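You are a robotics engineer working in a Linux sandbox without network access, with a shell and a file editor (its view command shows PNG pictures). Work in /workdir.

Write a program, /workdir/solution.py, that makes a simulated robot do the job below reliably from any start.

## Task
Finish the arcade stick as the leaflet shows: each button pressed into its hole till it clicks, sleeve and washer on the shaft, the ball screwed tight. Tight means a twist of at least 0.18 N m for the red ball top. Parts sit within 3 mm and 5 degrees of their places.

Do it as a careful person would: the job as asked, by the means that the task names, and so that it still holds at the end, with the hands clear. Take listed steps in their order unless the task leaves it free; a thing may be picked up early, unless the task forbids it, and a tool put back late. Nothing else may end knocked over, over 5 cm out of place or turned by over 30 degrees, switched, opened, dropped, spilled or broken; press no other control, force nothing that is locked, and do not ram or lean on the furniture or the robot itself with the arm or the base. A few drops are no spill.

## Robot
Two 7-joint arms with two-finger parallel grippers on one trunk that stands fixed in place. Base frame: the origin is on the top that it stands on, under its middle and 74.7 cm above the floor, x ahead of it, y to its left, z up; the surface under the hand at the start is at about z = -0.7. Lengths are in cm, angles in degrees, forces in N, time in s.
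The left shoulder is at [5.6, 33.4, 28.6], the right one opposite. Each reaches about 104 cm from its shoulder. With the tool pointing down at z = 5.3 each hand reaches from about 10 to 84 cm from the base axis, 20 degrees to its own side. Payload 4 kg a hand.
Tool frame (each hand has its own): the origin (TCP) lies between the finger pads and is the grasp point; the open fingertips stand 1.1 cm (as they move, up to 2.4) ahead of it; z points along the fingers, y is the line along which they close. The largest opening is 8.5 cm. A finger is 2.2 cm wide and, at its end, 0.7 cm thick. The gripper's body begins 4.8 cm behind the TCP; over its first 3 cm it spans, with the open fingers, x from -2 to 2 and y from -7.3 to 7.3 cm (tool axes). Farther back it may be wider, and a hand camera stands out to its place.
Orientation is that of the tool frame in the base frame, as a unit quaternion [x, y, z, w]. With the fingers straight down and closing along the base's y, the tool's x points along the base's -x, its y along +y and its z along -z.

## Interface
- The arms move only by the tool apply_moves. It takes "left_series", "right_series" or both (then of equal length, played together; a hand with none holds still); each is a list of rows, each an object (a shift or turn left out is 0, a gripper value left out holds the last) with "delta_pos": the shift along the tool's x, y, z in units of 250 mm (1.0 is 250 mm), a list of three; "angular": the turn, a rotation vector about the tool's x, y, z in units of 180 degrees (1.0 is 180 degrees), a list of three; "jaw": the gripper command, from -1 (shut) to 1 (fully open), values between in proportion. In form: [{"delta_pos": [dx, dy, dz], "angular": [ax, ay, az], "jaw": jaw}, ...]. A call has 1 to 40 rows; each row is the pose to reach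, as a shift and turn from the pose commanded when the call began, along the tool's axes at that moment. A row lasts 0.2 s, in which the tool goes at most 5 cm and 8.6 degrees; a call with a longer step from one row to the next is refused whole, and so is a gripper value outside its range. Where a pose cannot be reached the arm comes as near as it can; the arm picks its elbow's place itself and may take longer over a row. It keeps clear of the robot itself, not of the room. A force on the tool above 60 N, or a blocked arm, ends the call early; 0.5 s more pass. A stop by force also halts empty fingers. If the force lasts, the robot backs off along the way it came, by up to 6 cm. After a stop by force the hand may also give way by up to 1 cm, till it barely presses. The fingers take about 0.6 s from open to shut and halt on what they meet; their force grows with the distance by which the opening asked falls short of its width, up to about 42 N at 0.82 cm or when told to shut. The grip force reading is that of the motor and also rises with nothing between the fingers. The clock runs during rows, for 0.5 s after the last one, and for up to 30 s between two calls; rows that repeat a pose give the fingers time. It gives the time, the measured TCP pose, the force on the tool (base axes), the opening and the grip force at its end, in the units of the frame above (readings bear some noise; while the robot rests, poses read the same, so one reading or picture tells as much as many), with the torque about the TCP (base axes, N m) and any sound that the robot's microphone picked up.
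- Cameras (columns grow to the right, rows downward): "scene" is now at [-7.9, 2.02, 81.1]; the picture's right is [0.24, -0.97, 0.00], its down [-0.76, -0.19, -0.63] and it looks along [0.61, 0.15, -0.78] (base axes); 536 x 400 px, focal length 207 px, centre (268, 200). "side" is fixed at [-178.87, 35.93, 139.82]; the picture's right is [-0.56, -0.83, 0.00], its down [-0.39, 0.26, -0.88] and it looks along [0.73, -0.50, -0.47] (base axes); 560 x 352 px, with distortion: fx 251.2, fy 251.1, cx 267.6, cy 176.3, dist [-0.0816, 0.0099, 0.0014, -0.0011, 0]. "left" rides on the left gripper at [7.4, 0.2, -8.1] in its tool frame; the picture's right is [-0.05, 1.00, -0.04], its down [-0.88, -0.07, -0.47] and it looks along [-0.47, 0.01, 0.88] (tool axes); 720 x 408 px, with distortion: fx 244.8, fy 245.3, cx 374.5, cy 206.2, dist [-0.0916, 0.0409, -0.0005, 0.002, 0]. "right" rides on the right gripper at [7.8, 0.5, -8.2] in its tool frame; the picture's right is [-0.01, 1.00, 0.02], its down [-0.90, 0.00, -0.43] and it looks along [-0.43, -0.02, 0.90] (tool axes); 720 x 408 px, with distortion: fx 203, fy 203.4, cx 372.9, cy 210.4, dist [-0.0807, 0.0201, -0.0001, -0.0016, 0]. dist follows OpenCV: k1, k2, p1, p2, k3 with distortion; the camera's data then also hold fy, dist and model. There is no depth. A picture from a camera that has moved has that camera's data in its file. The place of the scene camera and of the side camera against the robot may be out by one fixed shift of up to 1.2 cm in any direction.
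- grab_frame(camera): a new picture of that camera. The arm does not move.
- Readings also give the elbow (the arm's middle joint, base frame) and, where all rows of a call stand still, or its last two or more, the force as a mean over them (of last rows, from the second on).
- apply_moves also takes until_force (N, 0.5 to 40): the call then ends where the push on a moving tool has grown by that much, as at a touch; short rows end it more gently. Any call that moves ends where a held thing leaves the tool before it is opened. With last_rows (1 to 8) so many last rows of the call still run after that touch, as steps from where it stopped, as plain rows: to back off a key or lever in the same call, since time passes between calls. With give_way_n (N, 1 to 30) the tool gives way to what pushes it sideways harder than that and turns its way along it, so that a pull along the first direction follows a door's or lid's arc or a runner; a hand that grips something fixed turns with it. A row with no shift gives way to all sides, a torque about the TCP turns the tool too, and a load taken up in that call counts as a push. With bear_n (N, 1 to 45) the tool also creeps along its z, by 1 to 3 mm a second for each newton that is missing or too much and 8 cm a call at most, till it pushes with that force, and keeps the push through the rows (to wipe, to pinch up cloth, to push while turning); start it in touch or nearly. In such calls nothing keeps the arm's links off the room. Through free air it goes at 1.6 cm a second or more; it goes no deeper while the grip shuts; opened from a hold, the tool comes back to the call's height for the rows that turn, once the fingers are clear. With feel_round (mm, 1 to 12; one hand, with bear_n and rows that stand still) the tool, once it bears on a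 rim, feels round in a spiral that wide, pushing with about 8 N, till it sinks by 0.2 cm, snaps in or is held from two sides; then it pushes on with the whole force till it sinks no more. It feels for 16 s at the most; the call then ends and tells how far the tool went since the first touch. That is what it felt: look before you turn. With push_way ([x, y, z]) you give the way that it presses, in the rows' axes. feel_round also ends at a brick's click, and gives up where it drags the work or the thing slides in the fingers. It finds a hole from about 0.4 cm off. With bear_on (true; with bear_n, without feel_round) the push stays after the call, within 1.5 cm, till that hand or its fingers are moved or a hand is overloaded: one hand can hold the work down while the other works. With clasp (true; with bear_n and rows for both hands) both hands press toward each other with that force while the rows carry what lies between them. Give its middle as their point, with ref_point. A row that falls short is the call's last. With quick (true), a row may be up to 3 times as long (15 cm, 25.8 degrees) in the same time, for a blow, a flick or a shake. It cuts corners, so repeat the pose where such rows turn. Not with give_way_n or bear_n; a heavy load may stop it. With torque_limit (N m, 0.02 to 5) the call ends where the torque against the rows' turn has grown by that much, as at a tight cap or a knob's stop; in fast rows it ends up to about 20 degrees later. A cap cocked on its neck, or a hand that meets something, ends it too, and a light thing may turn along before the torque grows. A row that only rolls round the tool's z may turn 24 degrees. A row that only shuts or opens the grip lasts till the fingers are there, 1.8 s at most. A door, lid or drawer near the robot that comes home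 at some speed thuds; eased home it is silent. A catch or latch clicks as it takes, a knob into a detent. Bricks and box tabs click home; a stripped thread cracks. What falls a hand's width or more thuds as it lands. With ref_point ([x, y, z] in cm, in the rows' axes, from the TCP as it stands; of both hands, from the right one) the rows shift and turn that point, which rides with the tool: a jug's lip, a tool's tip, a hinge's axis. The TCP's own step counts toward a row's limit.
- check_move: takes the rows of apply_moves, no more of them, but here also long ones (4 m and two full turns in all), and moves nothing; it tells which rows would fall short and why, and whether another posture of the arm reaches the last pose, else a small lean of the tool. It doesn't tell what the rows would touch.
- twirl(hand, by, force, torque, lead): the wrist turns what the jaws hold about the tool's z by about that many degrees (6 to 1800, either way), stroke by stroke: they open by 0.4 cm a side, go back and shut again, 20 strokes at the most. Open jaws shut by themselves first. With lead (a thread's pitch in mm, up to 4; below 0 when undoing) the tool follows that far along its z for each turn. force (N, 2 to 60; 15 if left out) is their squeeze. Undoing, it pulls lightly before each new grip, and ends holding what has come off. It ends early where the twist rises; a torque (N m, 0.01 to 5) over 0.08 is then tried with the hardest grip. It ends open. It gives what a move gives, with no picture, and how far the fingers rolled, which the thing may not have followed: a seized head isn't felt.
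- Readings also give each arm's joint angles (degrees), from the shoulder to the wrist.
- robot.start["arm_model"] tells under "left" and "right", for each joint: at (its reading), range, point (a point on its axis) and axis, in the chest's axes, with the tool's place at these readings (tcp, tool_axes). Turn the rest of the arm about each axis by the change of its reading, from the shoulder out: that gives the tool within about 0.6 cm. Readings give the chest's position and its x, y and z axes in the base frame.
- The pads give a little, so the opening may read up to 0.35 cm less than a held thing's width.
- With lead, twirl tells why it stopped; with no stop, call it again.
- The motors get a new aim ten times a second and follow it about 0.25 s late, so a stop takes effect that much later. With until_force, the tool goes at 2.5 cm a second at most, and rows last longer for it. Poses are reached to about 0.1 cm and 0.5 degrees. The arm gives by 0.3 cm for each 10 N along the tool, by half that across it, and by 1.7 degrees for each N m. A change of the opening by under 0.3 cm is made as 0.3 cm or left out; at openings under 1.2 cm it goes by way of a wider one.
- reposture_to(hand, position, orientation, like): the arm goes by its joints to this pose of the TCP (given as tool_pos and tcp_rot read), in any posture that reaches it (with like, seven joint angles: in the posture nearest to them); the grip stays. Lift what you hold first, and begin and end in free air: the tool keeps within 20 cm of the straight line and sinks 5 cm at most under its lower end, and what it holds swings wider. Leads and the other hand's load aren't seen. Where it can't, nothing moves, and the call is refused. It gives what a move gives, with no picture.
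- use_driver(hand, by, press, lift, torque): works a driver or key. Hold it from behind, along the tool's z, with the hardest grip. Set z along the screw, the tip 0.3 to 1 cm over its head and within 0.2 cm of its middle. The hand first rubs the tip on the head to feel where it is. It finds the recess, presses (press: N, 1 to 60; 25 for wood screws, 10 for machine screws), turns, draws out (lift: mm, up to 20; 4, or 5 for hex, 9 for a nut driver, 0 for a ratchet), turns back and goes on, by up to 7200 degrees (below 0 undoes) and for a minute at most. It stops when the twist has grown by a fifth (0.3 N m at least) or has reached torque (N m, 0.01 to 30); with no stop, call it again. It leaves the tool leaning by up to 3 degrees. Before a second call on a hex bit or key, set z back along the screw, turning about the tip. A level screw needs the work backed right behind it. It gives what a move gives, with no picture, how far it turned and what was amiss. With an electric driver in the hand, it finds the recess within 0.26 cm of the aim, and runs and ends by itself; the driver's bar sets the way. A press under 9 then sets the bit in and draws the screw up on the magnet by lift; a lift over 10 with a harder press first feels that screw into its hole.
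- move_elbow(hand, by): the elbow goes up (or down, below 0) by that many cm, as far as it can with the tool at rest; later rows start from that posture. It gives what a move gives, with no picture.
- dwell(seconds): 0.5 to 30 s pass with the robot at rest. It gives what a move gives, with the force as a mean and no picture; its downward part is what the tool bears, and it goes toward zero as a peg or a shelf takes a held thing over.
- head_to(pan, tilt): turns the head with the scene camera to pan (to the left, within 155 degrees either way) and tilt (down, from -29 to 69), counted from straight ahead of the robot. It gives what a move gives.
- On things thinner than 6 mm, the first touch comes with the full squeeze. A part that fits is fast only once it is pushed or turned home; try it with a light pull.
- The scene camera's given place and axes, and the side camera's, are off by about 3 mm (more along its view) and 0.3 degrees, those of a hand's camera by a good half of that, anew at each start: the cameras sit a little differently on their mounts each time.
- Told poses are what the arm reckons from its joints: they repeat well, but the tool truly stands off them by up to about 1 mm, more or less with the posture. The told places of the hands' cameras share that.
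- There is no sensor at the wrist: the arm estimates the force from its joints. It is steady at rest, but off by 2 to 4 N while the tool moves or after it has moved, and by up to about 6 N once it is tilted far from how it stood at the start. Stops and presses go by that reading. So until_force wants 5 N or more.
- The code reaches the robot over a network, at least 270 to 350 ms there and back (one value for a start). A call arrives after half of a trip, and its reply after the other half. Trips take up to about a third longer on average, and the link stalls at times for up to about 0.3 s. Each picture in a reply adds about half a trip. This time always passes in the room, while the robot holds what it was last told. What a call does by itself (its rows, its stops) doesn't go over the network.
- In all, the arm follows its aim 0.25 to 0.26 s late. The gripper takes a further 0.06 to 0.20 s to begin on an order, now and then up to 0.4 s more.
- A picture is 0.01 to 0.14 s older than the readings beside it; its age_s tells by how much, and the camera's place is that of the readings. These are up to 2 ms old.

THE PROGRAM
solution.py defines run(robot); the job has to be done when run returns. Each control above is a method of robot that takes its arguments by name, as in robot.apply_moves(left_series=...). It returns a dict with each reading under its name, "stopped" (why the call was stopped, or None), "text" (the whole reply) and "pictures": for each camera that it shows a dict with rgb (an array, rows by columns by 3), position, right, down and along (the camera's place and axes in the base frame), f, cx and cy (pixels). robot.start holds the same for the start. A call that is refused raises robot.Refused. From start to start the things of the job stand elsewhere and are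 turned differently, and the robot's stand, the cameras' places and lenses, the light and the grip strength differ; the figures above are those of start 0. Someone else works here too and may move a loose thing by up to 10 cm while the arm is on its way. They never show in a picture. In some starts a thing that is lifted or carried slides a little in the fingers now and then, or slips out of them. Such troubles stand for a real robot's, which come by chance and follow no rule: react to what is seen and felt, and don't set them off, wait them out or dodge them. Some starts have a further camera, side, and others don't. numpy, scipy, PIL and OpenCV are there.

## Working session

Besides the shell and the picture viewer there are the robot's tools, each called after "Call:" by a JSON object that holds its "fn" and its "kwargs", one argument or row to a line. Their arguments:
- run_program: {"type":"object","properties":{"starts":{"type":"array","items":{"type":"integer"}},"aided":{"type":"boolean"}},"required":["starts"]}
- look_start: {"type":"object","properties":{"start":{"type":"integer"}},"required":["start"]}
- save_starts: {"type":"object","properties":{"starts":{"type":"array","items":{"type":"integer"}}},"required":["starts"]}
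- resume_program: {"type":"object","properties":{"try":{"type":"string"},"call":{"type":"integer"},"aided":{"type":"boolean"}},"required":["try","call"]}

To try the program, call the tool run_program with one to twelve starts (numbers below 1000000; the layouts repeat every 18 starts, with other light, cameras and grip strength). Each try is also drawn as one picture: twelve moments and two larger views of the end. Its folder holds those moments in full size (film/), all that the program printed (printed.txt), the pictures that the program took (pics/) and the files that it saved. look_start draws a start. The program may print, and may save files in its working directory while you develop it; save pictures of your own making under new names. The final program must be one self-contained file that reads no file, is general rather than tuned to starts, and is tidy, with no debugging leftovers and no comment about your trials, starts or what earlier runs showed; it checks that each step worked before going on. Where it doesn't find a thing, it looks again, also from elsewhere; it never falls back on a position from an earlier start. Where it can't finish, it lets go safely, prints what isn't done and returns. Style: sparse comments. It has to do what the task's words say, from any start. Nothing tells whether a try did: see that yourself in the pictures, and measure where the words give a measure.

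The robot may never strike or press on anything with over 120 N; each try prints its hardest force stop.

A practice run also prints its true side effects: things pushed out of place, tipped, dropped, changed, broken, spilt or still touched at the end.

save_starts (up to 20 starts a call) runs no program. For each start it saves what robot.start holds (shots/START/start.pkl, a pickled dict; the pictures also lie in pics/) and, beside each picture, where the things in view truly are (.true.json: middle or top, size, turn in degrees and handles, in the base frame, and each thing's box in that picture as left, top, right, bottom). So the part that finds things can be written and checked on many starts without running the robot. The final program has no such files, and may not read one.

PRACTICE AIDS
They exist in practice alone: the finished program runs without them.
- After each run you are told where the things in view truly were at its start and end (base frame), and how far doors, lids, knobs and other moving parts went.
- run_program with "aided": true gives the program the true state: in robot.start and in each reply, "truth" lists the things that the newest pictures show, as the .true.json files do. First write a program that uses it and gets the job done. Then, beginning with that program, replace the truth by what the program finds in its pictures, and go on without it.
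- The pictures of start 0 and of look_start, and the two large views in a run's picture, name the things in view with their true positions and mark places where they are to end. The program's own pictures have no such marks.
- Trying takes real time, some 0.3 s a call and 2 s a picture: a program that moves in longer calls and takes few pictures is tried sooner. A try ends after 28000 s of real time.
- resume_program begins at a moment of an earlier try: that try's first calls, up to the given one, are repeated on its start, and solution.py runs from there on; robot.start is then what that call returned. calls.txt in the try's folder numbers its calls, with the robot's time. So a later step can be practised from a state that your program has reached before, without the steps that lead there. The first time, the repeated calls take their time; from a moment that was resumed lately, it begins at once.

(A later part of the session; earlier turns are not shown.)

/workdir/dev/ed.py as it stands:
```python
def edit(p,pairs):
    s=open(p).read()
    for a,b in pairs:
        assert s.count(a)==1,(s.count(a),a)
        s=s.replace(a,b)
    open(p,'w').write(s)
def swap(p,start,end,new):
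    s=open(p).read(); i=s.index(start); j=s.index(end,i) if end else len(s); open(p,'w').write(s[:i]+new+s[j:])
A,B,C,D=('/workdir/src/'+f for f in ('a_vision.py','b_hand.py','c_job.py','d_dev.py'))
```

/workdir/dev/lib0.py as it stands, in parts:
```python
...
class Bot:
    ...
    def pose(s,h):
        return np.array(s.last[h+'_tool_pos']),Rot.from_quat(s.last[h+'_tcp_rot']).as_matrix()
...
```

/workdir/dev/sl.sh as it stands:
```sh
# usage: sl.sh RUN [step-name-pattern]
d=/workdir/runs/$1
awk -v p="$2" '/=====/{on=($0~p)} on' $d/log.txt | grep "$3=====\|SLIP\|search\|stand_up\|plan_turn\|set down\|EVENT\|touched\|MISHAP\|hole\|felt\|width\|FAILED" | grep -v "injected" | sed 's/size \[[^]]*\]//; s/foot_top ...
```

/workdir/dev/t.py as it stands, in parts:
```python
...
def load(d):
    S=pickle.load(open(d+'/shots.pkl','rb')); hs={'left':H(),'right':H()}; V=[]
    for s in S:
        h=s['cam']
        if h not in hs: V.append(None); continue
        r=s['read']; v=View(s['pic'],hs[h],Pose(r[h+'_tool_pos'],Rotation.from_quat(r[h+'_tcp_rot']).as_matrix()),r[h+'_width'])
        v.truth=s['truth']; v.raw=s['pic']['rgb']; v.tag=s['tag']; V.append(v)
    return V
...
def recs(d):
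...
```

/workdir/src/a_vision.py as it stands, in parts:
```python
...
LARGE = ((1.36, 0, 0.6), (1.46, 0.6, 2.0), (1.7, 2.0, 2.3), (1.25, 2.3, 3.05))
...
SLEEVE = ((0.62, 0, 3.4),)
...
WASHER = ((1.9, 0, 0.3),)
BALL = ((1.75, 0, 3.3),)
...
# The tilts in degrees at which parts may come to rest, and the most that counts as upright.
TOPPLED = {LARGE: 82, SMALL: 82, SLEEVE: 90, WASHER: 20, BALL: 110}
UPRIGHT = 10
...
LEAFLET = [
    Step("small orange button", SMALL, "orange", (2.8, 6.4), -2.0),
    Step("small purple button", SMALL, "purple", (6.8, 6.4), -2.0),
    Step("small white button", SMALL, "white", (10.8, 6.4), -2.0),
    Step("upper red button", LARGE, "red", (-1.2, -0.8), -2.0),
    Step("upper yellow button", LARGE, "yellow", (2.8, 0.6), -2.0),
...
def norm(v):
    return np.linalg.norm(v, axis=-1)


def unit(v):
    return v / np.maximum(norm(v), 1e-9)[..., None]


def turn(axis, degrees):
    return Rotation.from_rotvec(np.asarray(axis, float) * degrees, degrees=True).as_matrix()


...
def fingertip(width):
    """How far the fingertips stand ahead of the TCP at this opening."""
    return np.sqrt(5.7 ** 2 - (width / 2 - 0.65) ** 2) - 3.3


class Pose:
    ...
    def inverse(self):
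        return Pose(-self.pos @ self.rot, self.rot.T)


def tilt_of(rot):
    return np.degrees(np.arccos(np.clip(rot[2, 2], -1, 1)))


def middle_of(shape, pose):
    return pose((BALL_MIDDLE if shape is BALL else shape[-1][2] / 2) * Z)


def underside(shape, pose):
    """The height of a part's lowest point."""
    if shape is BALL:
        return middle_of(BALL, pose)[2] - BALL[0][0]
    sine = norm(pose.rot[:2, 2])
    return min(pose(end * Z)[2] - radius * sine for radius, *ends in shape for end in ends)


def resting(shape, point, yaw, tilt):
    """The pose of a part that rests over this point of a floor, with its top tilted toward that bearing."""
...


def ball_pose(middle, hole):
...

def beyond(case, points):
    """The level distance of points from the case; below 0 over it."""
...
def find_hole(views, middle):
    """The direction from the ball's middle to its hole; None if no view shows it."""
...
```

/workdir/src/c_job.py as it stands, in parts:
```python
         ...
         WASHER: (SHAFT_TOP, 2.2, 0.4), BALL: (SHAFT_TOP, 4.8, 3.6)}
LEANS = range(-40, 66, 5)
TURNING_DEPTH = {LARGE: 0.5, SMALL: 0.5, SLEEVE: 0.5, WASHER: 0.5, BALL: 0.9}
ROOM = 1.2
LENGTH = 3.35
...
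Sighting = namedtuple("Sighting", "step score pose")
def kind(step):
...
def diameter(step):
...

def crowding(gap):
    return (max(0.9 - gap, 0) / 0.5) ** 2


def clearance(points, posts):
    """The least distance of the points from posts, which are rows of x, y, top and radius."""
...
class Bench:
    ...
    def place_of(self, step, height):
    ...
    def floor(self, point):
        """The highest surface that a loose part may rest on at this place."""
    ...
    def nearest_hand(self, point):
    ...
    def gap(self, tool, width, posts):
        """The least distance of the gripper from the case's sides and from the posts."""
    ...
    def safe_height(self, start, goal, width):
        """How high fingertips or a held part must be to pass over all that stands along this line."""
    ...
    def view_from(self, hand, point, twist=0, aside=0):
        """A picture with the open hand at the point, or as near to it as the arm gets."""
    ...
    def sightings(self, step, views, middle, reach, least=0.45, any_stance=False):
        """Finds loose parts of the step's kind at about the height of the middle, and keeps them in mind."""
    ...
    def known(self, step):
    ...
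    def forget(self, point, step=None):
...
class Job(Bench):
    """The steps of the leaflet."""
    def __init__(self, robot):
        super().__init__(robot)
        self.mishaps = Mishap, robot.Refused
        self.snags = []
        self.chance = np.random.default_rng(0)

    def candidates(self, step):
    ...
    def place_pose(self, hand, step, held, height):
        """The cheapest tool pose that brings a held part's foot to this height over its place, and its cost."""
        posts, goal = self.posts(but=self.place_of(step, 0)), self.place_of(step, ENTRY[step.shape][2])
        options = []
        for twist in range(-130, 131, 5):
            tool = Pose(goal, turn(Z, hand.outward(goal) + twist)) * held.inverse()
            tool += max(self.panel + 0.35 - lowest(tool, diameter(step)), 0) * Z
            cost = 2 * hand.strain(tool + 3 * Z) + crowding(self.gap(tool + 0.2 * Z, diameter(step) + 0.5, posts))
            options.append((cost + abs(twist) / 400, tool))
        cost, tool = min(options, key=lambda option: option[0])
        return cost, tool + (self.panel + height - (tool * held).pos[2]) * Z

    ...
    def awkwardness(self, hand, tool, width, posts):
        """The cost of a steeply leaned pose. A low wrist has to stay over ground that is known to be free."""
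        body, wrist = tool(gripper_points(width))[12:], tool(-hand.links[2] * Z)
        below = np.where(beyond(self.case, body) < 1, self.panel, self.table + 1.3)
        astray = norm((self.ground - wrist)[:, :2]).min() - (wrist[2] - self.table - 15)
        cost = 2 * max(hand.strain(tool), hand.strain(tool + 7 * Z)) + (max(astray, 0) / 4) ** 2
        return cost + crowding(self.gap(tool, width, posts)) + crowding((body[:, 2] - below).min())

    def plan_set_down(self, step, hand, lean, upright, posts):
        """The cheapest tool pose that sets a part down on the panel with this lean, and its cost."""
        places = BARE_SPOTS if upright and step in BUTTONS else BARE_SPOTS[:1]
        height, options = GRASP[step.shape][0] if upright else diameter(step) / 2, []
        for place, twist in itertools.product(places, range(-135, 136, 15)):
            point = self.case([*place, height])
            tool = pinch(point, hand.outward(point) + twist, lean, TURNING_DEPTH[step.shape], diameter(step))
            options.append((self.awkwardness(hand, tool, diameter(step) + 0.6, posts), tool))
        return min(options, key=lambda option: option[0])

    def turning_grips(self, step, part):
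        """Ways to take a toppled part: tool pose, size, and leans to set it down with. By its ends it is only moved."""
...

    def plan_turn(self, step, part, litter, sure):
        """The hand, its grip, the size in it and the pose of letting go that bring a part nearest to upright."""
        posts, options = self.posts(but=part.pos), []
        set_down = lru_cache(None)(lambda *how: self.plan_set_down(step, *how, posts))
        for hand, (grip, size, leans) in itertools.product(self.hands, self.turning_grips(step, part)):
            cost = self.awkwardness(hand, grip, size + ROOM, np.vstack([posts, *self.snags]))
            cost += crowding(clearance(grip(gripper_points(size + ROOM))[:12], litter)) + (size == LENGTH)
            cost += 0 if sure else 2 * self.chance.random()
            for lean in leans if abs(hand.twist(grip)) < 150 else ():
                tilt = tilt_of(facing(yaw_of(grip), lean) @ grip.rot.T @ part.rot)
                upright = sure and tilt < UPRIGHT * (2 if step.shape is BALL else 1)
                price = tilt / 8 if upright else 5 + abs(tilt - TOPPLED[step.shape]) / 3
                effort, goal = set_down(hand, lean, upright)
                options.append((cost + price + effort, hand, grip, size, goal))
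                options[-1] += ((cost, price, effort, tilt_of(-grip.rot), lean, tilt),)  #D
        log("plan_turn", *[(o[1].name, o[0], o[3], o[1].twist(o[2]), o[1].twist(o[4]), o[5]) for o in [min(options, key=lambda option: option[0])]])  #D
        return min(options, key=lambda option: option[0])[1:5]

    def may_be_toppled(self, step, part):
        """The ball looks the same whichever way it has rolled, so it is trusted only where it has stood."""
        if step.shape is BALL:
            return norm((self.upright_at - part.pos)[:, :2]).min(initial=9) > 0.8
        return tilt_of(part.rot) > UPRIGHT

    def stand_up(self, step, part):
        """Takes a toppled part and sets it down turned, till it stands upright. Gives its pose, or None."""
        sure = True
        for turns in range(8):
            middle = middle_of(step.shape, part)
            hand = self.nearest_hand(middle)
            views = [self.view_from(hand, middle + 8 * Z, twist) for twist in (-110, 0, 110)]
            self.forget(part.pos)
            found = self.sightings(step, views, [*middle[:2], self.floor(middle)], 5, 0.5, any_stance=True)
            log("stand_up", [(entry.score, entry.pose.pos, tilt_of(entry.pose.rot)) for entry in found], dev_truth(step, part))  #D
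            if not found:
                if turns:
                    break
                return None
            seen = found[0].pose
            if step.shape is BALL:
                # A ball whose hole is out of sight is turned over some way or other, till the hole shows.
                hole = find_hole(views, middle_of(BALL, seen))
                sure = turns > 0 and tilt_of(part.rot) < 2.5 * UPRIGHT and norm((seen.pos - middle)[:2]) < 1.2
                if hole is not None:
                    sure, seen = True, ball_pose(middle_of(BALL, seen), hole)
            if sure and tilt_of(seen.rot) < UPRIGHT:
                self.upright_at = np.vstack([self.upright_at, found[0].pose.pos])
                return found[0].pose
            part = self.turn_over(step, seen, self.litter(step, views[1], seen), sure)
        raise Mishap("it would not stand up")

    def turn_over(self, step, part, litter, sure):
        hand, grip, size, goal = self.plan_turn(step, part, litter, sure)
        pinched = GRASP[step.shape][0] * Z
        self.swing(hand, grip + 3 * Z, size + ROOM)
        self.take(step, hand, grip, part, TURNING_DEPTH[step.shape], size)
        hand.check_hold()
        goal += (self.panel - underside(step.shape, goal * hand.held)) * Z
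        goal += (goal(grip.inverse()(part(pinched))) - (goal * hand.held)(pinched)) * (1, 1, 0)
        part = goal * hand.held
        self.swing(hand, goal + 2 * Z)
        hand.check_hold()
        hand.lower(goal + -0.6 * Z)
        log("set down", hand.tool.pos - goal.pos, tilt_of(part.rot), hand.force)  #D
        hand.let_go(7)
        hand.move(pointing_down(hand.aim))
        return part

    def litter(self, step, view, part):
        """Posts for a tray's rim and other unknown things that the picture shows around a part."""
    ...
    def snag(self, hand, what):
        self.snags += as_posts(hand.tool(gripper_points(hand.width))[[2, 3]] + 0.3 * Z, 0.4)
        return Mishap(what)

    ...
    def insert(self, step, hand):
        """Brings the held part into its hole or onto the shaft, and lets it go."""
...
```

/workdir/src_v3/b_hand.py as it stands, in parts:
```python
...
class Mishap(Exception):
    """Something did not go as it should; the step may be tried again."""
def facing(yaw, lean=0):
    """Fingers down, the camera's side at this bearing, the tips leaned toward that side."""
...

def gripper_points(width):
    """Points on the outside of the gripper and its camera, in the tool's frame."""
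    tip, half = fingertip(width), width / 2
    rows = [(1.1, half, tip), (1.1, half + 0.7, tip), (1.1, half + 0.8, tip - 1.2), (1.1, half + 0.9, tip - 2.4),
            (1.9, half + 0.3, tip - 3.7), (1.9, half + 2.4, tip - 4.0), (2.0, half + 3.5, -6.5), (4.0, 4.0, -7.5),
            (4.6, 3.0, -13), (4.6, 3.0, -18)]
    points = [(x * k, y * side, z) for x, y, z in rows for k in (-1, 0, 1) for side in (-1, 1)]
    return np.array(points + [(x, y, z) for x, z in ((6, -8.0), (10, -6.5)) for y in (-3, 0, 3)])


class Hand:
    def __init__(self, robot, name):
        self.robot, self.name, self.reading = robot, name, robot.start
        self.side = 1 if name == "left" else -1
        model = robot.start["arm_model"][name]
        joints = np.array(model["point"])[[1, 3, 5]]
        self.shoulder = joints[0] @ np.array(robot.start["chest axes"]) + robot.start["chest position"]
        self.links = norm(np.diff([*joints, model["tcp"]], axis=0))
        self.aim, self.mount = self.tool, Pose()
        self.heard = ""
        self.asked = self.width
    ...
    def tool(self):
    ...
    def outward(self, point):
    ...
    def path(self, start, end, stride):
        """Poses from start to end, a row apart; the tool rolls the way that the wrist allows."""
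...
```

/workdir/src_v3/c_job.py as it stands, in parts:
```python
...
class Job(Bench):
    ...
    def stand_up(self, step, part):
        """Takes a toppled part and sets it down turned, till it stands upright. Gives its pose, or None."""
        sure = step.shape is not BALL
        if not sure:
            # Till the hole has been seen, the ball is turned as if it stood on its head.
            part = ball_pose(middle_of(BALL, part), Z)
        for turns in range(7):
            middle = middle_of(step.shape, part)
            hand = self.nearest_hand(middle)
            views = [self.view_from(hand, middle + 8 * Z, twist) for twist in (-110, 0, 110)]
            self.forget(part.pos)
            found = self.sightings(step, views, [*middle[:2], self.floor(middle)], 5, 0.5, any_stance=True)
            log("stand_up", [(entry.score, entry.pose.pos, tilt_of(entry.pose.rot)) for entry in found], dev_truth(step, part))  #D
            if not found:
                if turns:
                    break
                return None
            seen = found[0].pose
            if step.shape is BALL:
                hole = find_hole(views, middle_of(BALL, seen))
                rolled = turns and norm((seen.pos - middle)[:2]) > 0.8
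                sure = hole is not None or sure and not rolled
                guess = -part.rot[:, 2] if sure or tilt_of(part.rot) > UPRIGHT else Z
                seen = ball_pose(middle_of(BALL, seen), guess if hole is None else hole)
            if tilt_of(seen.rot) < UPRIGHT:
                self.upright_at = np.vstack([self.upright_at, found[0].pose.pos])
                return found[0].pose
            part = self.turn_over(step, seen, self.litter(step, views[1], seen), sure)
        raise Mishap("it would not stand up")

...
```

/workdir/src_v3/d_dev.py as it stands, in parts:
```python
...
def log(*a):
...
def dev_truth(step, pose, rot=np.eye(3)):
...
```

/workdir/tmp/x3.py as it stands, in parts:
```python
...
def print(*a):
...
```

```bash
cd /workdir && grep "plan_turn\|set down" runs/023_start12/log.txt | awk '$1>300 && $1<470' | cut -c1-120; awk '($1>=325 && $1<=331)' runs/023_start12/moves.txt | cut -c1-130; python3 - <<'E'
import sys; sys.path.insert(0,'/workdir/dev')
from t import *
last=None
for n,r in recs('/workdir/runs/023_start12').items():
    for t in r['truth']:
        if 'leaflet' in t['name'] and 200<n<500: print(n,t['centre'][:2],end='; ')
E
echo; bash dev/sl.sh 023_start12 ball | awk '$1>515 && $1<560'; awk '($1>=522 && $1<=531)' runs/023_start12/moves.txt | cut -c1-110
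```

```text
307 662s set down [0.03 0.06 0.02] 110.27 [-1.10 0.60 1.80]
316 678s plan_turn [right 3.23 3.50 74.93 91.42 [0.00 1.13 2.09 40.00 65 9.08]]
331 705s set down [0.08 -0.03 2.20] 9.10 [-0.50 0.60 3.70]
341 730s plan_turn [right 5.23 3.50 -21.31 -119.31 [0.00 5.23 0.00 20.00 -40 109.30]]
355 759s set down [0.05 0.03 0.03] 109.31 [-1.20 -0.30 1.60]
364 775s plan_turn [left 3.69 3.50 -85.30 -119.38 [1.46 2.23 0.00 55.00 -40 17.81]]
380 815s set down [0.06 -0.09 -0.00] 17.60 [-2.70 2.20 -0.40]
428 919s plan_turn [right 7.91 3.50 38.30 -119.31 [2.79 5.12 0.00 30.00 -40 109.64]]
443 950s set down [-0.01 0.03 -0.15] 109.40 [-1.50 0.00 1.10]
452 966s plan_turn [right 3.34 3.50 53.64 91.42 [0.11 1.13 2.09 40.00 65 9.06]]
467 994s set down [-0.05 0.02 2.08] 9.19 [-0.30 1.30 3.70]
325 692.40 r apply 4 [48.01 -3.21 9.93] yaw 110 F [0.40 -1.40 1.50] w 3.48 [46 56 -15 71 43 85 35]    
326 694.50 r apply 7 [48.09 -3.21 13.43] yaw 110 F [-0.10 -0.90 1.30] w 3.48 [16 41 -32 86 24 59 55]    
327 696.10 r apply 4 [49.38 -5.79 13.26] yaw 124 F [-0.30 -0.40 1.50] w 3.48 [11 42 -36 86 27 60 69]    
328 699.50 r apply 9 [49.36 -5.75 13.40] yaw 124 F [-0.10 1.60 1.80] w 3.48 [-22 78 -62 72 0 72 106]    
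329 702.20 r move_ 0 [49.36 -5.74 13.43] yaw 124 F [0.00 0.70 1.90] w 3.48 [-3 62 -14 73 -42 85 136] {'by': 10.94527193699495}   
330 703.80 r apply 4 [49.50 -5.82 8.77] yaw 124 F [-2.00 0.30 8.10] w 3.48 [-2 67 -12 72 -42 82 140]    
331 705.30 r apply 15 [49.51 -5.83 8.74] yaw 124 F [-0.50 0.60 3.70] w 3.48 [-2 66 -12 72 -42 82 139] {'until_force': 7} stopped i
222 [32.7, -24.5]; 224 [32.7, -24.5]; 227 [32.7, -24.5]; 230 [32.7, -24.5]; 232 [32.7, -24.5]; 236 [32.7, -24.5]; 312 [31.9, -23.9]; 314 [31.9, -23.9]; 316 [31.9, -23.9]; 324 [31.9, -23.9]; 337 [31.9, -23.9]; 339 [31.9, -23.9]; 341 [31.9, -23.9]; 360 [31.9, -23.9]; 362 [31.9, -23.9]; 364 [31.9, -23.9]; 386 [31.9, -23.9]; 388 [31.9, -23.9]; 391 [31.9, -23.9]; 394 [31.9, -23.9]; 396 [31.9, -23.9]; 400 [31.9, -23.9]; 402 [31.9, -23.9]; 448 [31.9, -23.9]; 450 [31.9, -23.9]; 452 [31.9, -23.9]; 460 [31.9, -23.9]; 473 [31.9, -23.9]; 475 [31.9, -23.9]; 477 [31.9, -23.9]; 480 [31.9, -23.9]; 482 [31.9, -23.9]; 486 [31.9, -23.9]; 488 [31.9, -23.9]; 
519 stand_up [[0.65 [87.11 -37.30 0.36] 0.00]] T [-0.04 0.12 -0.28]  tilt 80 
519 hole 0.10 [-0.42 -0.91 -0.06]
519 plan_turn [right 12.82 3.50 -47.94 -119.31 [6.15 6.67 0.00 65.00 -40 105.00]]
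530 EVENT  the held thing left the tool
530 MISHAP  the held thing left the tool
542 stand_up [] T [1.57 -2.16 -0.40]  tilt 52 
547 search [[0.71 [84.41 -38.76 0.21] 0.00]]
553 stand_up [] T [-0.01 0.06 -0.06]  tilt 52 
559 stand_up [] T [6.52 -10.72 -0.19]  tilt 52 
522 1131.20 r apply 9 [86.28 -36.33 13.42] yaw -50 F [0.30 -1.20 2.90] w 4.67 [36 75 53 58 19 35 -92]    
523 1133.90 r move_ 0 [86.28 -36.40 13.44] yaw -50 F [0.30 -0.20 2.80] w 4.67 [22 68 15 57 67 49 -114] {'by': 
524 1135.90 r apply 5 [86.35 -36.30 6.11] yaw -50 F [1.00 -1.00 2.30] w 4.67 [23 75 17 54 67 47 -120]    
525 1136.90 r apply 1 [86.25 -36.35 5.51] yaw -50 F [0.50 -1.10 3.20] w 4.67 [23 76 17 54 67 47 -119]    
526 1138.90 r apply 6 [86.20 -36.38 2.88] yaw -50 F [0.80 -0.90 3.20] w 4.67 [23 79 18 53 67 47 -121] {'until_
527 1140.30 r apply 2 [86.20 -36.37 2.99] yaw -50 F [1.40 -0.10 2.70] w 3.48 [23 79 18 53 67 47 -121]    
529 1142.30 r apply 4 [86.27 -36.38 4.98] yaw -50 F [-0.70 -0.90 1.90] w 3.48 [23 77 17 54 67 47 -120]    
530 1144.60 r apply 13 [82.60 -36.26 13.25] yaw -50 F [0.70 -1.80 2.90] w 3.04 [12 59 1 58 52 51 -92]  stopped
531 1145.60 r apply 1 [82.57 -36.28 14.98] yaw -50 F [-0.20 -1.10 3.20] w 3.04 [12 58 0 57 51 52 -91]    
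```

```bash
cd /workdir && cat > tmp/e.py <<'E'
import sys; sys.path.insert(0,'/workdir/dev')
from ed import *
swap(B,"def gripper_points(width):","\n\nclass Hand",'''def tip_points(width):
    """Points on the ends of the fingers, in the tool's frame."""
    return np.array([(x, (width / 2 + y) * side, fingertip(width))
                     for x in (0, -1.1, 1.1) for y in (0, 0.7) for side in (-1, 1)])


@lru_cache(maxsize=64)
def body_points(width):
    """Points on the outside of the fingers, the gripper's body and the camera, in the tool's frame."""
    def lattice(*spans):
        lines = [np.linspace(low, high, int(np.ceil((high - low) / 1.5)) + 1) for low, high in spans]
        points = np.array(list(itertools.product(*lines)))
        return points[np.isclose(points[..., None], spans).any((1, 2))]
    tip, half = fingertip(width), width / 2
    points = np.vstack([lattice((-1.1, 1.1), (half + 0.85, half + 0.85), (tip - 2.4, tip - 1.2)),
                        lattice((-1.9, 1.9), (half + 0.3, half + 2.4), (tip - 5.3, tip - 3.8)),
                        lattice((-2, 2), (0.7, half + 3.5), (-6.5, -5)),
                        lattice((-4, 4), (0.7, 3.6), (-15, -7.5)),
                        lattice((6, 10), (0.7, 3), (-8.5, -7))])
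    return np.vstack([points, points * (1, -1, 1)])


def gripper_points(width):
    return np.vstack([tip_points(width), body_points(width)])
''')
edit(A,[(", WASHER: 20, BALL: 110}",", WASHER: 20}")])
s=open(C).read()
import re
s=re.sub(r"gripper_points\(([^\[\]]*?)\)\)\[:12\]",r"tip_points(\1))",s)
open(C,'w').write(s)
edit(C,[
("LEANS = range(-40, 66, 5)","LEANS = range(-40, 56, 5)"),
("tool(gripper_points(width))[12:]","tool(body_points(width))"),
("hand.tool(gripper_points(hand.width))[[2, 3]]","hand.tool(tip_points(hand.width)[:2])"),
('''        return cost + crowding(self.gap(tool, width, posts)) + crowding(''','''        cost += (max(tilt_of(-tool.rot) - 35, 0) / 20) ** 2
        return cost + crowding(self.gap(tool, width, posts)) + crowding('''),
('''            cost += 0 if sure else 2 * self.chance.random()
''',''),
('''        self.chance = np.random.default_rng(0)
''',''),
('''                upright = sure and tilt < UPRIGHT * (2 if step.shape is BALL else 1)
                price = tilt / 8 if upright else 5 + abs(tilt - TOPPLED[step.shape]) / 3
                effort, goal = set_down(hand, lean, upright)
''','''                if not sure:
                    price = (180 - tilt) / 20
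                elif tilt < UPRIGHT:
                    price = tilt / 10
                else:
                    price = 1 + max(tilt, 50) / 20 if step.shape is BALL else 4 + abs(tilt - TOPPLED[step.shape]) / 3
                effort, goal = set_down(hand, lean, tilt < UPRIGHT)
'''),
])
swap(C,"    def stand_up(self","    def turn_over",'''    def look_round(self, point):
        """Pictures of what lies at the point from four sides."""
        hand, views = self.nearest_hand(point), []
        for twist in (-135, -45, 45, 135):
            place = point + 4 * turn(Z, hand.outward(point) + twist)[:, 0]
            place[2] = max(point[2] + 5.5, self.safe_height(place, place, 8.5) + fingertip(8.5))
            views.append(self.view_from(hand, place, twist))
        return views

    def stand_up(self, step, part):
        """Takes a toppled part and sets it down turned, till it stands upright. Gives its pose, or None."""
        sure = step.shape is not BALL
        for turns in range(8):
            middle = middle_of(step.shape, part)
            views = self.look_round(middle)
            self.forget(part.pos)
            found = self.sightings(step, views, [*middle[:2], self.floor(middle)], 5, 0.5, any_stance=True)
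            log("stand_up", [(entry.score, entry.pose.pos, tilt_of(entry.pose.rot)) for entry in found], dev_truth(step, part))  #D
            if not found:
                if turns:
                    break
                return None
            seen = found[0].pose
            if step.shape is BALL:
                # The ball is turned on till its hole shows. Out of sight, the hole is followed by how far the ball rolls.
                hole, roll = find_hole(views, middle_of(BALL, seen)), np.cross(Z, seen.pos - middle) * bool(turns)
                sure = hole is not None or sure and norm(roll) < 2
                if hole is None:
                    hole = turn(roll, np.degrees(1 / BALL[0][0])) @ -part.rot[:, 2]
                seen = ball_pose(middle_of(BALL, seen), hole if hole[2] > -0.9 else -Z)
                log("reckoned", sure, np.degrees(np.arccos(-hole[2])))  #D
            if sure and tilt_of(seen.rot) < UPRIGHT:
                self.upright_at = np.vstack([self.upright_at, seen.pos])
                return seen
            part = self.turn_over(step, seen, self.litter(step, views[1], seen), sure)
        raise Mishap("it would not stand up")

''')
E
python3 tmp/e.py && grep -n "gripper_points\|tip_points" src/c_job.py | cut -c1-160; ls shots | tr '\n' ' '; ls tmp/*.py | tr '\n' ' '
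```

```text
50:    return tool(gripper_points(width))[:, 2].min()
116:        points = tool(gripper_points(width))
369:                cost += crowding(clearance(tool(tip_points(opening(step))), litter)) / 2
372:        log("plan", hand.name, cost, "twist", hand.twist(tool), "z", tool.rot[:, 2], "gap", self.gap(tool, opening(step), posts), clearance(tool(tip_points(
409:            cost += crowding(clearance(grip(tip_points(size + ROOM)), litter)) + (size == LENGTH)
575:        self.snags += as_posts(hand.tool(tip_points(hand.width)[:2]) + 0.3 * Z, 0.4)
0 1 10 11 12 13 14 15 16 17 2 3 4 5 6 7 8 9 tmp/bl.py tmp/col.py tmp/e.py tmp/hc.py tmp/hc2.py tmp/hc3.py tmp/leaf.py tmp/lf.py tmp/lst.py tmp/p.py tmp/s.py tmp/sl.py tmp/t1.py tmp/t2.py tmp/t3.py tmp/t4.py tmp/t5.py tmp/t6.py tmp/t7.py tmp/t8.py tmp/u1.py tmp/u2.py tmp/u3.py tmp/u4.py tmp/u5.py tmp/v1.py tmp/v2.py tmp/v3.py tmp/v4.py tmp/v5.py tmp/v6.py tmp/v7.py tmp/v8.py tmp/v9.py tmp/x1.py tmp/x2.py tmp/x3.py tmp/x4.py tmp/xr.py tmp/z.py 
```

```bash
cd /workdir && cat > tmp/e.py <<'E'
import sys; sys.path.insert(0,'/workdir/dev')
from ed import *
edit(C,[('''        """Pictures of what lies at the point from four sides."""
        hand, views = self.nearest_hand(point), []
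        for twist in (-135, -45, 45, 135):
            place = point + 4 * turn(Z, hand.outward(point) + twist)[:, 0]
''','''        """Pictures of what lies at the point from four sides, as far as the case is not in the way."""
        hand, views = self.nearest_hand(point), []
        for twist in (-135, -45, 45, 135):
            place = point + 4 * turn(Z, hand.outward(point) + twist)[:, 0]
            if beyond(self.case, place) < 0.5 < beyond(self.case, point):
                continue
''')])
E
python3 tmp/e.py; cat > dev/fake.py <<'E'
import sys,pickle,glob,json,types,numpy as np
src=''.join(open('/workdir/src/'+f).read() for f in ('a_vision.py','b_hand.py','c_job.py'))
exec(src); LOG=[]
def log(*a): LOG.append(a)
np.set_printoptions(precision=2,suppress=True,linewidth=200)
def fake(s,done=()):
    r=types.SimpleNamespace(start=pickle.load(open('/workdir/shots/%d/start.pkl'%s,'rb')),Refused=KeyError); job=Job(r); T={}
    for f in glob.glob('/workdir/shots/%d/**/*.true.json'%s,recursive=True):
        J=json.load(open(f))
        for t in (J if isinstance(J,list) else J['things']): T[(t['name'],tuple(t.get('centre',())))]=t
    T=list(T.values()); c=[t for t in T if 'case' in t['name']][0]
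    job.case=Pose(np.add(c['centre'],.1*Z),turn(Z,c['yaw'])); job.done=list(done); job.T=T
    for t in T:
        for st in LEAFLET:
            if t['name']==({SLEEVE:'shaft sleeve',WASHER:'dust washer',BALL:'red ball top'}.get(st.shape) or ('large ' if st.shape is LARGE else 'small ')+st.colour+' button'):
                job.loose.append(Sighting(st,1,Pose(t['centre']-{SLEEVE:1.7,WASHER:.15}.get(st.shape,1.65)*Z))); break
    job.ground=np.vstack([[e.pose.pos for e in job.loose],[job.place_of(s,0) for s in LEAFLET]])
    job.all=job.loose; job.loose=[e for e in job.loose if kind(e.step) in map(kind,job.pending)]
    return job
E
cat > tmp/pt.py <<'E'
exec(open('/workdir/dev/fake.py').read())
import time
rng=np.random.default_rng(0)
for i in (13,11,0,4):
    st=LEAFLET[i]; print(st.name); t0=time.time()
    for s in range(0,18,1):
        job=fake(s,LEAFLET[:i]); K=job.known(st)
        if not K: continue
        e=K[0]; job.forget(e.pose.pos); o=[]
        part=ball_pose(e.pose.pos+1.75*Z,unit(rng.normal(size=3))) if i==13 else resting(st.shape,e.pose.pos,rng.uniform(0,360),TOPPLED[st.shape])
        o.append('%.0f'%tilt_of(part.rot))
        for k in range(6):
            if tilt_of(part.rot)<(25 if i==13 else 10): break
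            h,g,size,goal=job.plan_turn(st,part,[],True); part=goal*g.inverse()*part; part+=(job.panel-underside(st.shape,part))*Z; c=LOG[-1][1][5]
            o.append('%s(%.1f %.1f)%.0f'%(h.name[0],c[0],c[2],c[5]))
        print(' '.join(o),end=' | ')
    print('%.0fs'%(time.time()-t0))
E
python3 tmp/pt.py
```

```text
ball top
164 r(0.3 0.1)85 r(0.0 0.0)57 r(0.1 1.1)2 | 124 r(0.2 0.1)62 r(0.0 0.0)50 l(1.0 0.1)0 | 66 r(0.0 0.0)1 | 92 r(0.2 0.1)72 l(0.1 0.0)7 | 62 r(0.1 0.0)47 l(1.7 0.1)7 | 71 r(0.5 0.1)62 l(0.0 0.0)50 l(0.0 0.0)0 | 83 r(1.1 0.1)8 | 103 r(0.0 0.0)48 l(0.0 0.0)48 l(0.0 0.0)48 l(0.0 0.0)48 l(0.0 0.0)48 l(0.0 0.0)48 | 51 r(0.0 0.0)1 | 102 r(0.1 0.2)77 r(0.0 2.4)7 | 81 r(0.2 0.0)66 r(0.0 0.0)48 l(0.0 0.0)48 l(0.0 0.0)48 l(0.0 0.0)48 l(0.0 0.0)48 | 121 r(0.0 0.1)50 r(1.6 0.1)5 | 140 r(0.6 0.1)121 l(0.1 0.0)68 l(0.1 1.8)3 | 128 r(0.4 0.1)53 l(0.0 0.0)45 l(0.0 0.1)0 | 100 r(0.0 0.0)48 l(0.1 0.1)3 | 143 r(0.3 0.1)76 l(0.0 0.0)48 r(1.0 0.1)3 | 99 r(0.0 0.0)48 r(0.0 0.1)2 | 119 r(0.0 0.0)99 l(0.1 0.0)59 l(0.6 1.7)9 | 62s
sleeve
90 l(2.9 0.1)5 | 90 r(0.5 0.0)90 l(0.0 0.0)90 r(0.0 2.7)5 | 90 r(0.5 0.0)90 r(0.1 1.9)0 | 90 r(0.5 0.0)90 r(0.1 2.3)0 | 90 r(0.5 0.0)90 r(0.5 2.2)10 | 90 r(0.5 0.0)90 r(0.2 2.4)5 | 90 r(1.3 2.2)5 | 90 r(0.5 0.0)90 l(0.0 0.0)90 r(0.1 2.3)10 | 90 r(0.5 0.0)90 r(0.7 2.2)10 | 90 r(0.5 0.0)90 r(0.1 1.8)0 | 90 l(3.4 0.1)5 | 90 r(1.3 2.6)5 | 90 r(0.5 0.0)90 r(0.1 2.2)0 | 90 r(0.8 0.0)90 r(0.3 2.0)0 | 90 l(1.9 0.1)10 | 90 r(0.5 0.0)90 r(0.1 2.5)0 | 90 r(0.5 0.0)90 r(0.1 2.2)0 | 20s
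small orange button
82 r(0.0 0.0)82 r(0.2 2.2)7 | 82 l(0.3 0.1)2 | 82 r(0.2 0.0)82 r(0.0 2.2)7 | 82 l(0.2 0.1)7 | 82 l(0.0 0.1)7 | 82 r(1.0 0.1)7 | 82 r(0.6 2.1)7 | 82 r(0.2 1.8)7 | 82 r(0.5 0.1)7 | 82 r(0.1 0.5)2 | 82 r(0.0 0.0)82 r(0.7 0.8)2 | 82 l(0.3 0.1)2 | 82 r(0.3 1.1)2 | 82 l(0.3 0.1)2 | 82 r(0.2 1.6)2 | 82 r(1.0 0.1)7 | 82 r(0.0 0.0)82 l(0.1 1.0)2 | 82 r(0.0 0.0)82 r(0.0 1.3)2 | 27s
upper yellow button
82 l(0.4 0.1)7 | 82 l(0.1 0.2)2 | 82 l(0.1 0.4)7 | 82 l(0.1 0.7)2 | 82 r(0.1 0.0)7 | 82 r(0.0 1.8)2 | 82 l(0.1 0.4)2 | 82 l(0.7 1.4)7 | 82 r(2.0 0.1)2 | 82 r(0.2 0.5)2 | 82 l(0.9 0.7)2 | 82 r(0.1 1.0)2 | 82 r(0.1 1.9)2 | 82 l(1.3 1.6)7 | 82 r(1.4 0.1)7 | 82 r(0.2 2.6)7 | 82 r(0.7 0.1)2 | 82 r(0.1 0.9)2 | 23s
```

```bash
cd /workdir && cat > tmp/e.py <<'E'
import sys; sys.path.insert(0,'/workdir/dev')
from ed import *
edit(C,[('''    def plan_set_down(self, step, hand, lean, upright, posts):
        """The cheapest tool pose that sets a part down on the panel with this lean, and its cost."""''','''    def set_downs(self, step, hand, lean, upright, posts):
        """Ways to set a part down on the panel with this lean, as (cost, tool pose)."""'''),
('''diameter(step) + 0.6, posts), tool))
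        return min(options, key=lambda option: option[0])
''','''diameter(step) + 0.6, posts), tool))
        return options
'''),
('''def crowding(gap):''','''def cheapest(options):
    return min(options, key=lambda option: option[0])


def crowding(gap):'''),
])
swap(C,"    def plan_turn(self","    def may_be_toppled",'''    def plan_turn(self, step, part, litter, sure):
        """The hand, its grip, the size in it and the pose of letting go that bring a part nearest to upright.

        A part that cannot be stood up at once is laid with its top toward the side where it is handiest next time.
        """
        posts, best = self.posts(but=part.pos), (np.inf,)
        set_downs = lru_cache(None)(lambda *how: self.set_downs(step, *how, posts))
        easiest = cheapest(way for hand in self.hands for lean in (-40, 40) for way in set_downs(hand, lean, False))[1]
        handy = -unit(easiest.rot[:2, 2])
        for hand, (grip, size, leans) in itertools.product(self.hands, self.turning_grips(step, part)):
            cost = self.awkwardness(hand, grip, size + ROOM, np.vstack([posts, *self.snags]))
            cost += crowding(clearance(grip(tip_points(size + ROOM)), litter)) + (size == LENGTH)
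            axis = grip.rot.T @ part.rot[:, 2]
            for lean in leans if cost < best[0] and abs(hand.twist(grip)) < 150 else ():
                tilt = tilt_of(facing(0, lean) @ grip.rot.T @ part.rot)
                if not sure:
                    price = (180 - tilt) / 20
                elif tilt < UPRIGHT:
                    price = tilt / 10
                else:
                    price = 2 + max(tilt, 50) / 20 if step.shape is BALL else 5 + abs(tilt - TOPPLED[step.shape]) / 3
                for effort, goal in set_downs(hand, lean, tilt < UPRIGHT) if cost + price < best[0] else ():
                    top = (goal.rot @ axis)[:2]
                    best = cheapest([best, (cost + price + effort + norm(top) - top @ handy, hand, grip, size, goal)])
                    if best[4] is goal and best[2] is grip: note = (cost, price, effort, tilt_of(-grip.rot), lean, tilt)  #D
        log("plan_turn", (best[1].name, best[0], best[3], best[1].twist(best[2]), best[1].twist(best[4]), note))  #D
        return best[1:]

''')
s=open(C).read(); s=s.replace("= min(options, key=lambda option: option[0])","= cheapest(options)"); open(C,'w').write(s)
E
python3 tmp/e.py; python3 tmp/pt.py
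```

```text
ball top
164 r(0.3 0.4)85 r(1.1 0.0)56 r(1.6 0.0)1 | 124 r(0.2 0.1)82 r(0.1 1.4)2 | 66 r(0.0 0.0)1 | 92 r(0.2 0.1)72 l(0.1 0.5)2 | 62 r(0.1 0.3)57 r(0.0 0.0)3 | 71 r(0.0 0.1)75 l(0.1 0.9)0 | 83 r(1.7 0.1)3 | 103 r(0.1 2.9)8 | 51 r(0.0 0.0)1 | 102 r(0.4 0.1)89 l(1.9 0.1)4 | 81 r(0.2 0.8)58 l(0.1 0.1)3 | 121 l(0.1 0.1)60 r(3.1 0.0)0 | 140 l(1.4 0.1)109 r(0.3 0.1)57 l(0.0 0.0)2 | 128 r(0.1 0.0)73 l(0.1 1.0)3 | 100 r(0.0 0.0)40 l(0.0 0.0)40 l(0.0 0.0)0 | 143 r(0.3 0.1)76 r(0.0 0.0)60 l(0.7 0.0)0 | 99 r(0.0 0.0)44 r(0.0 0.0)38 l(0.2 0.0)2 | 119 r(0.3 0.0)112 r(0.4 0.1)50 r(0.0 0.0)48 l(0.0 0.0)2 | 30s
sleeve
90 l(2.9 0.1)5 | 90 r(0.5 0.0)90 r(0.8 2.1)0 | 90 r(0.5 0.0)90 r(0.1 1.9)0 | 90 r(1.2 2.8)5 | 90 r(1.5 2.2)10 l(0.0 0.0)0 | 90 r(1.0 0.0)90 l(0.2 1.5)10 r(0.0 0.0)0 | 90 r(1.3 2.2)5 | 90 r(1.1 2.9)10 | 90 r(1.1 0.0)90 l(0.1 1.1)5 | 90 r(0.5 0.0)90 l(0.1 1.6)5 | 90 l(3.4 0.1)5 | 90 r(1.3 2.6)5 | 90 r(1.3 2.8)5 | 90 r(0.8 0.0)90 l(0.1 2.0)0 | 90 l(1.9 0.1)10 | 90 r(0.5 0.0)90 r(0.1 2.5)0 | 90 r(1.3 2.8)5 | 7s
small orange button
82 r(0.1 0.3)82 r(0.5 2.2)7 | 82 l(0.3 0.1)2 | 82 r(0.3 0.1)82 r(1.4 2.2)7 | 82 l(0.2 0.1)7 | 82 l(0.0 0.1)7 | 82 r(1.0 0.1)7 | 82 r(0.6 2.2)7 | 82 r(0.2 2.4)2 | 82 r(0.5 0.1)7 | 82 r(0.1 0.5)2 | 82 r(0.0 0.0)82 l(0.1 0.7)2 | 82 l(0.3 0.1)2 | 82 r(0.3 1.1)2 | 82 l(0.3 0.1)2 | 82 r(0.2 1.6)2 | 82 r(1.0 0.1)7 | 82 r(0.0 0.0)82 l(0.1 1.0)2 | 82 r(0.0 0.1)82 r(0.1 0.9)2 | 11s
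upper yellow button
82 l(0.4 0.6)2 | 82 l(0.1 0.2)2 | 82 l(0.1 0.4)7 | 82 l(0.1 0.7)2 | 82 r(0.1 0.5)2 | 82 r(0.0 1.8)2 | 82 l(0.1 0.5)2 | 82 l(0.7 1.5)7 | 82 r(2.0 0.1)2 | 82 r(0.2 0.5)2 | 82 l(0.9 0.7)2 | 82 r(0.1 1.0)2 | 82 r(0.1 1.9)2 | 82 l(1.3 1.6)7 | 82 r(1.4 0.1)7 | 82 r(0.2 2.6)7 | 82 r(0.7 0.1)2 | 82 r(0.1 0.9)2 | 8s
```

```bash
cd /workdir && ls && ls src dev tmp | head -100 && wc -l src/*.py && cat dev/build.py
```

```text
dev
pics
runs
shots
solution.py
src
src_v1
src_v2
src_v3
start0
tmp
dev:
all.py
build.py
cam.py
ed.py
fake.py
lib0.py
mkresume.py
mont.py
sl.sh
t.py

src:
a_vision.py
b_hand.py
c_job.py
d_dev.py

tmp:
a.png
b.png
bl.py
c.png
col.py
e.py
hc.py
hc2.py
hc3.py
leaf.py
lf.py
lst.py
o.png
p.py
pt.py
s.py
sc0.png
sc1.png
sc2.png
sl.py
t1.py
t2.py
t3.py
t4.py
t5.py
t6.py
t7.py
t8.py
u1.py
u2.png
u2.py
u3.npy
u3.py
u4.py
u5.py
v1.py
v2.py
v3.py
v4.py
v5.py
v6.py
v7.py
v8.py
v9.py
x1.py
x2.py
x3.py
x4.py
xr.py
z.py
  571 src/a_vision.py
  236 src/b_hand.py
  792 src/c_job.py
   60 src/d_dev.py
 1659 total
import sys
final='final' in sys.argv
s=''.join(open('/workdir/src/'+f).read() for f in ('a_vision.py','b_hand.py','c_job.py'))
if final: s=''.join(l for l in s.splitlines(True) if not l.rstrip().endswith('#D'))
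else: s+=open('/workdir/src/d_dev.py').read()+''.join(open(f).read() for f in sys.argv[1:])
open('/workdir/solution.py','w').write(s); compile(s,'solution.py','exec'); print(len(s.splitlines()),'lines')
```

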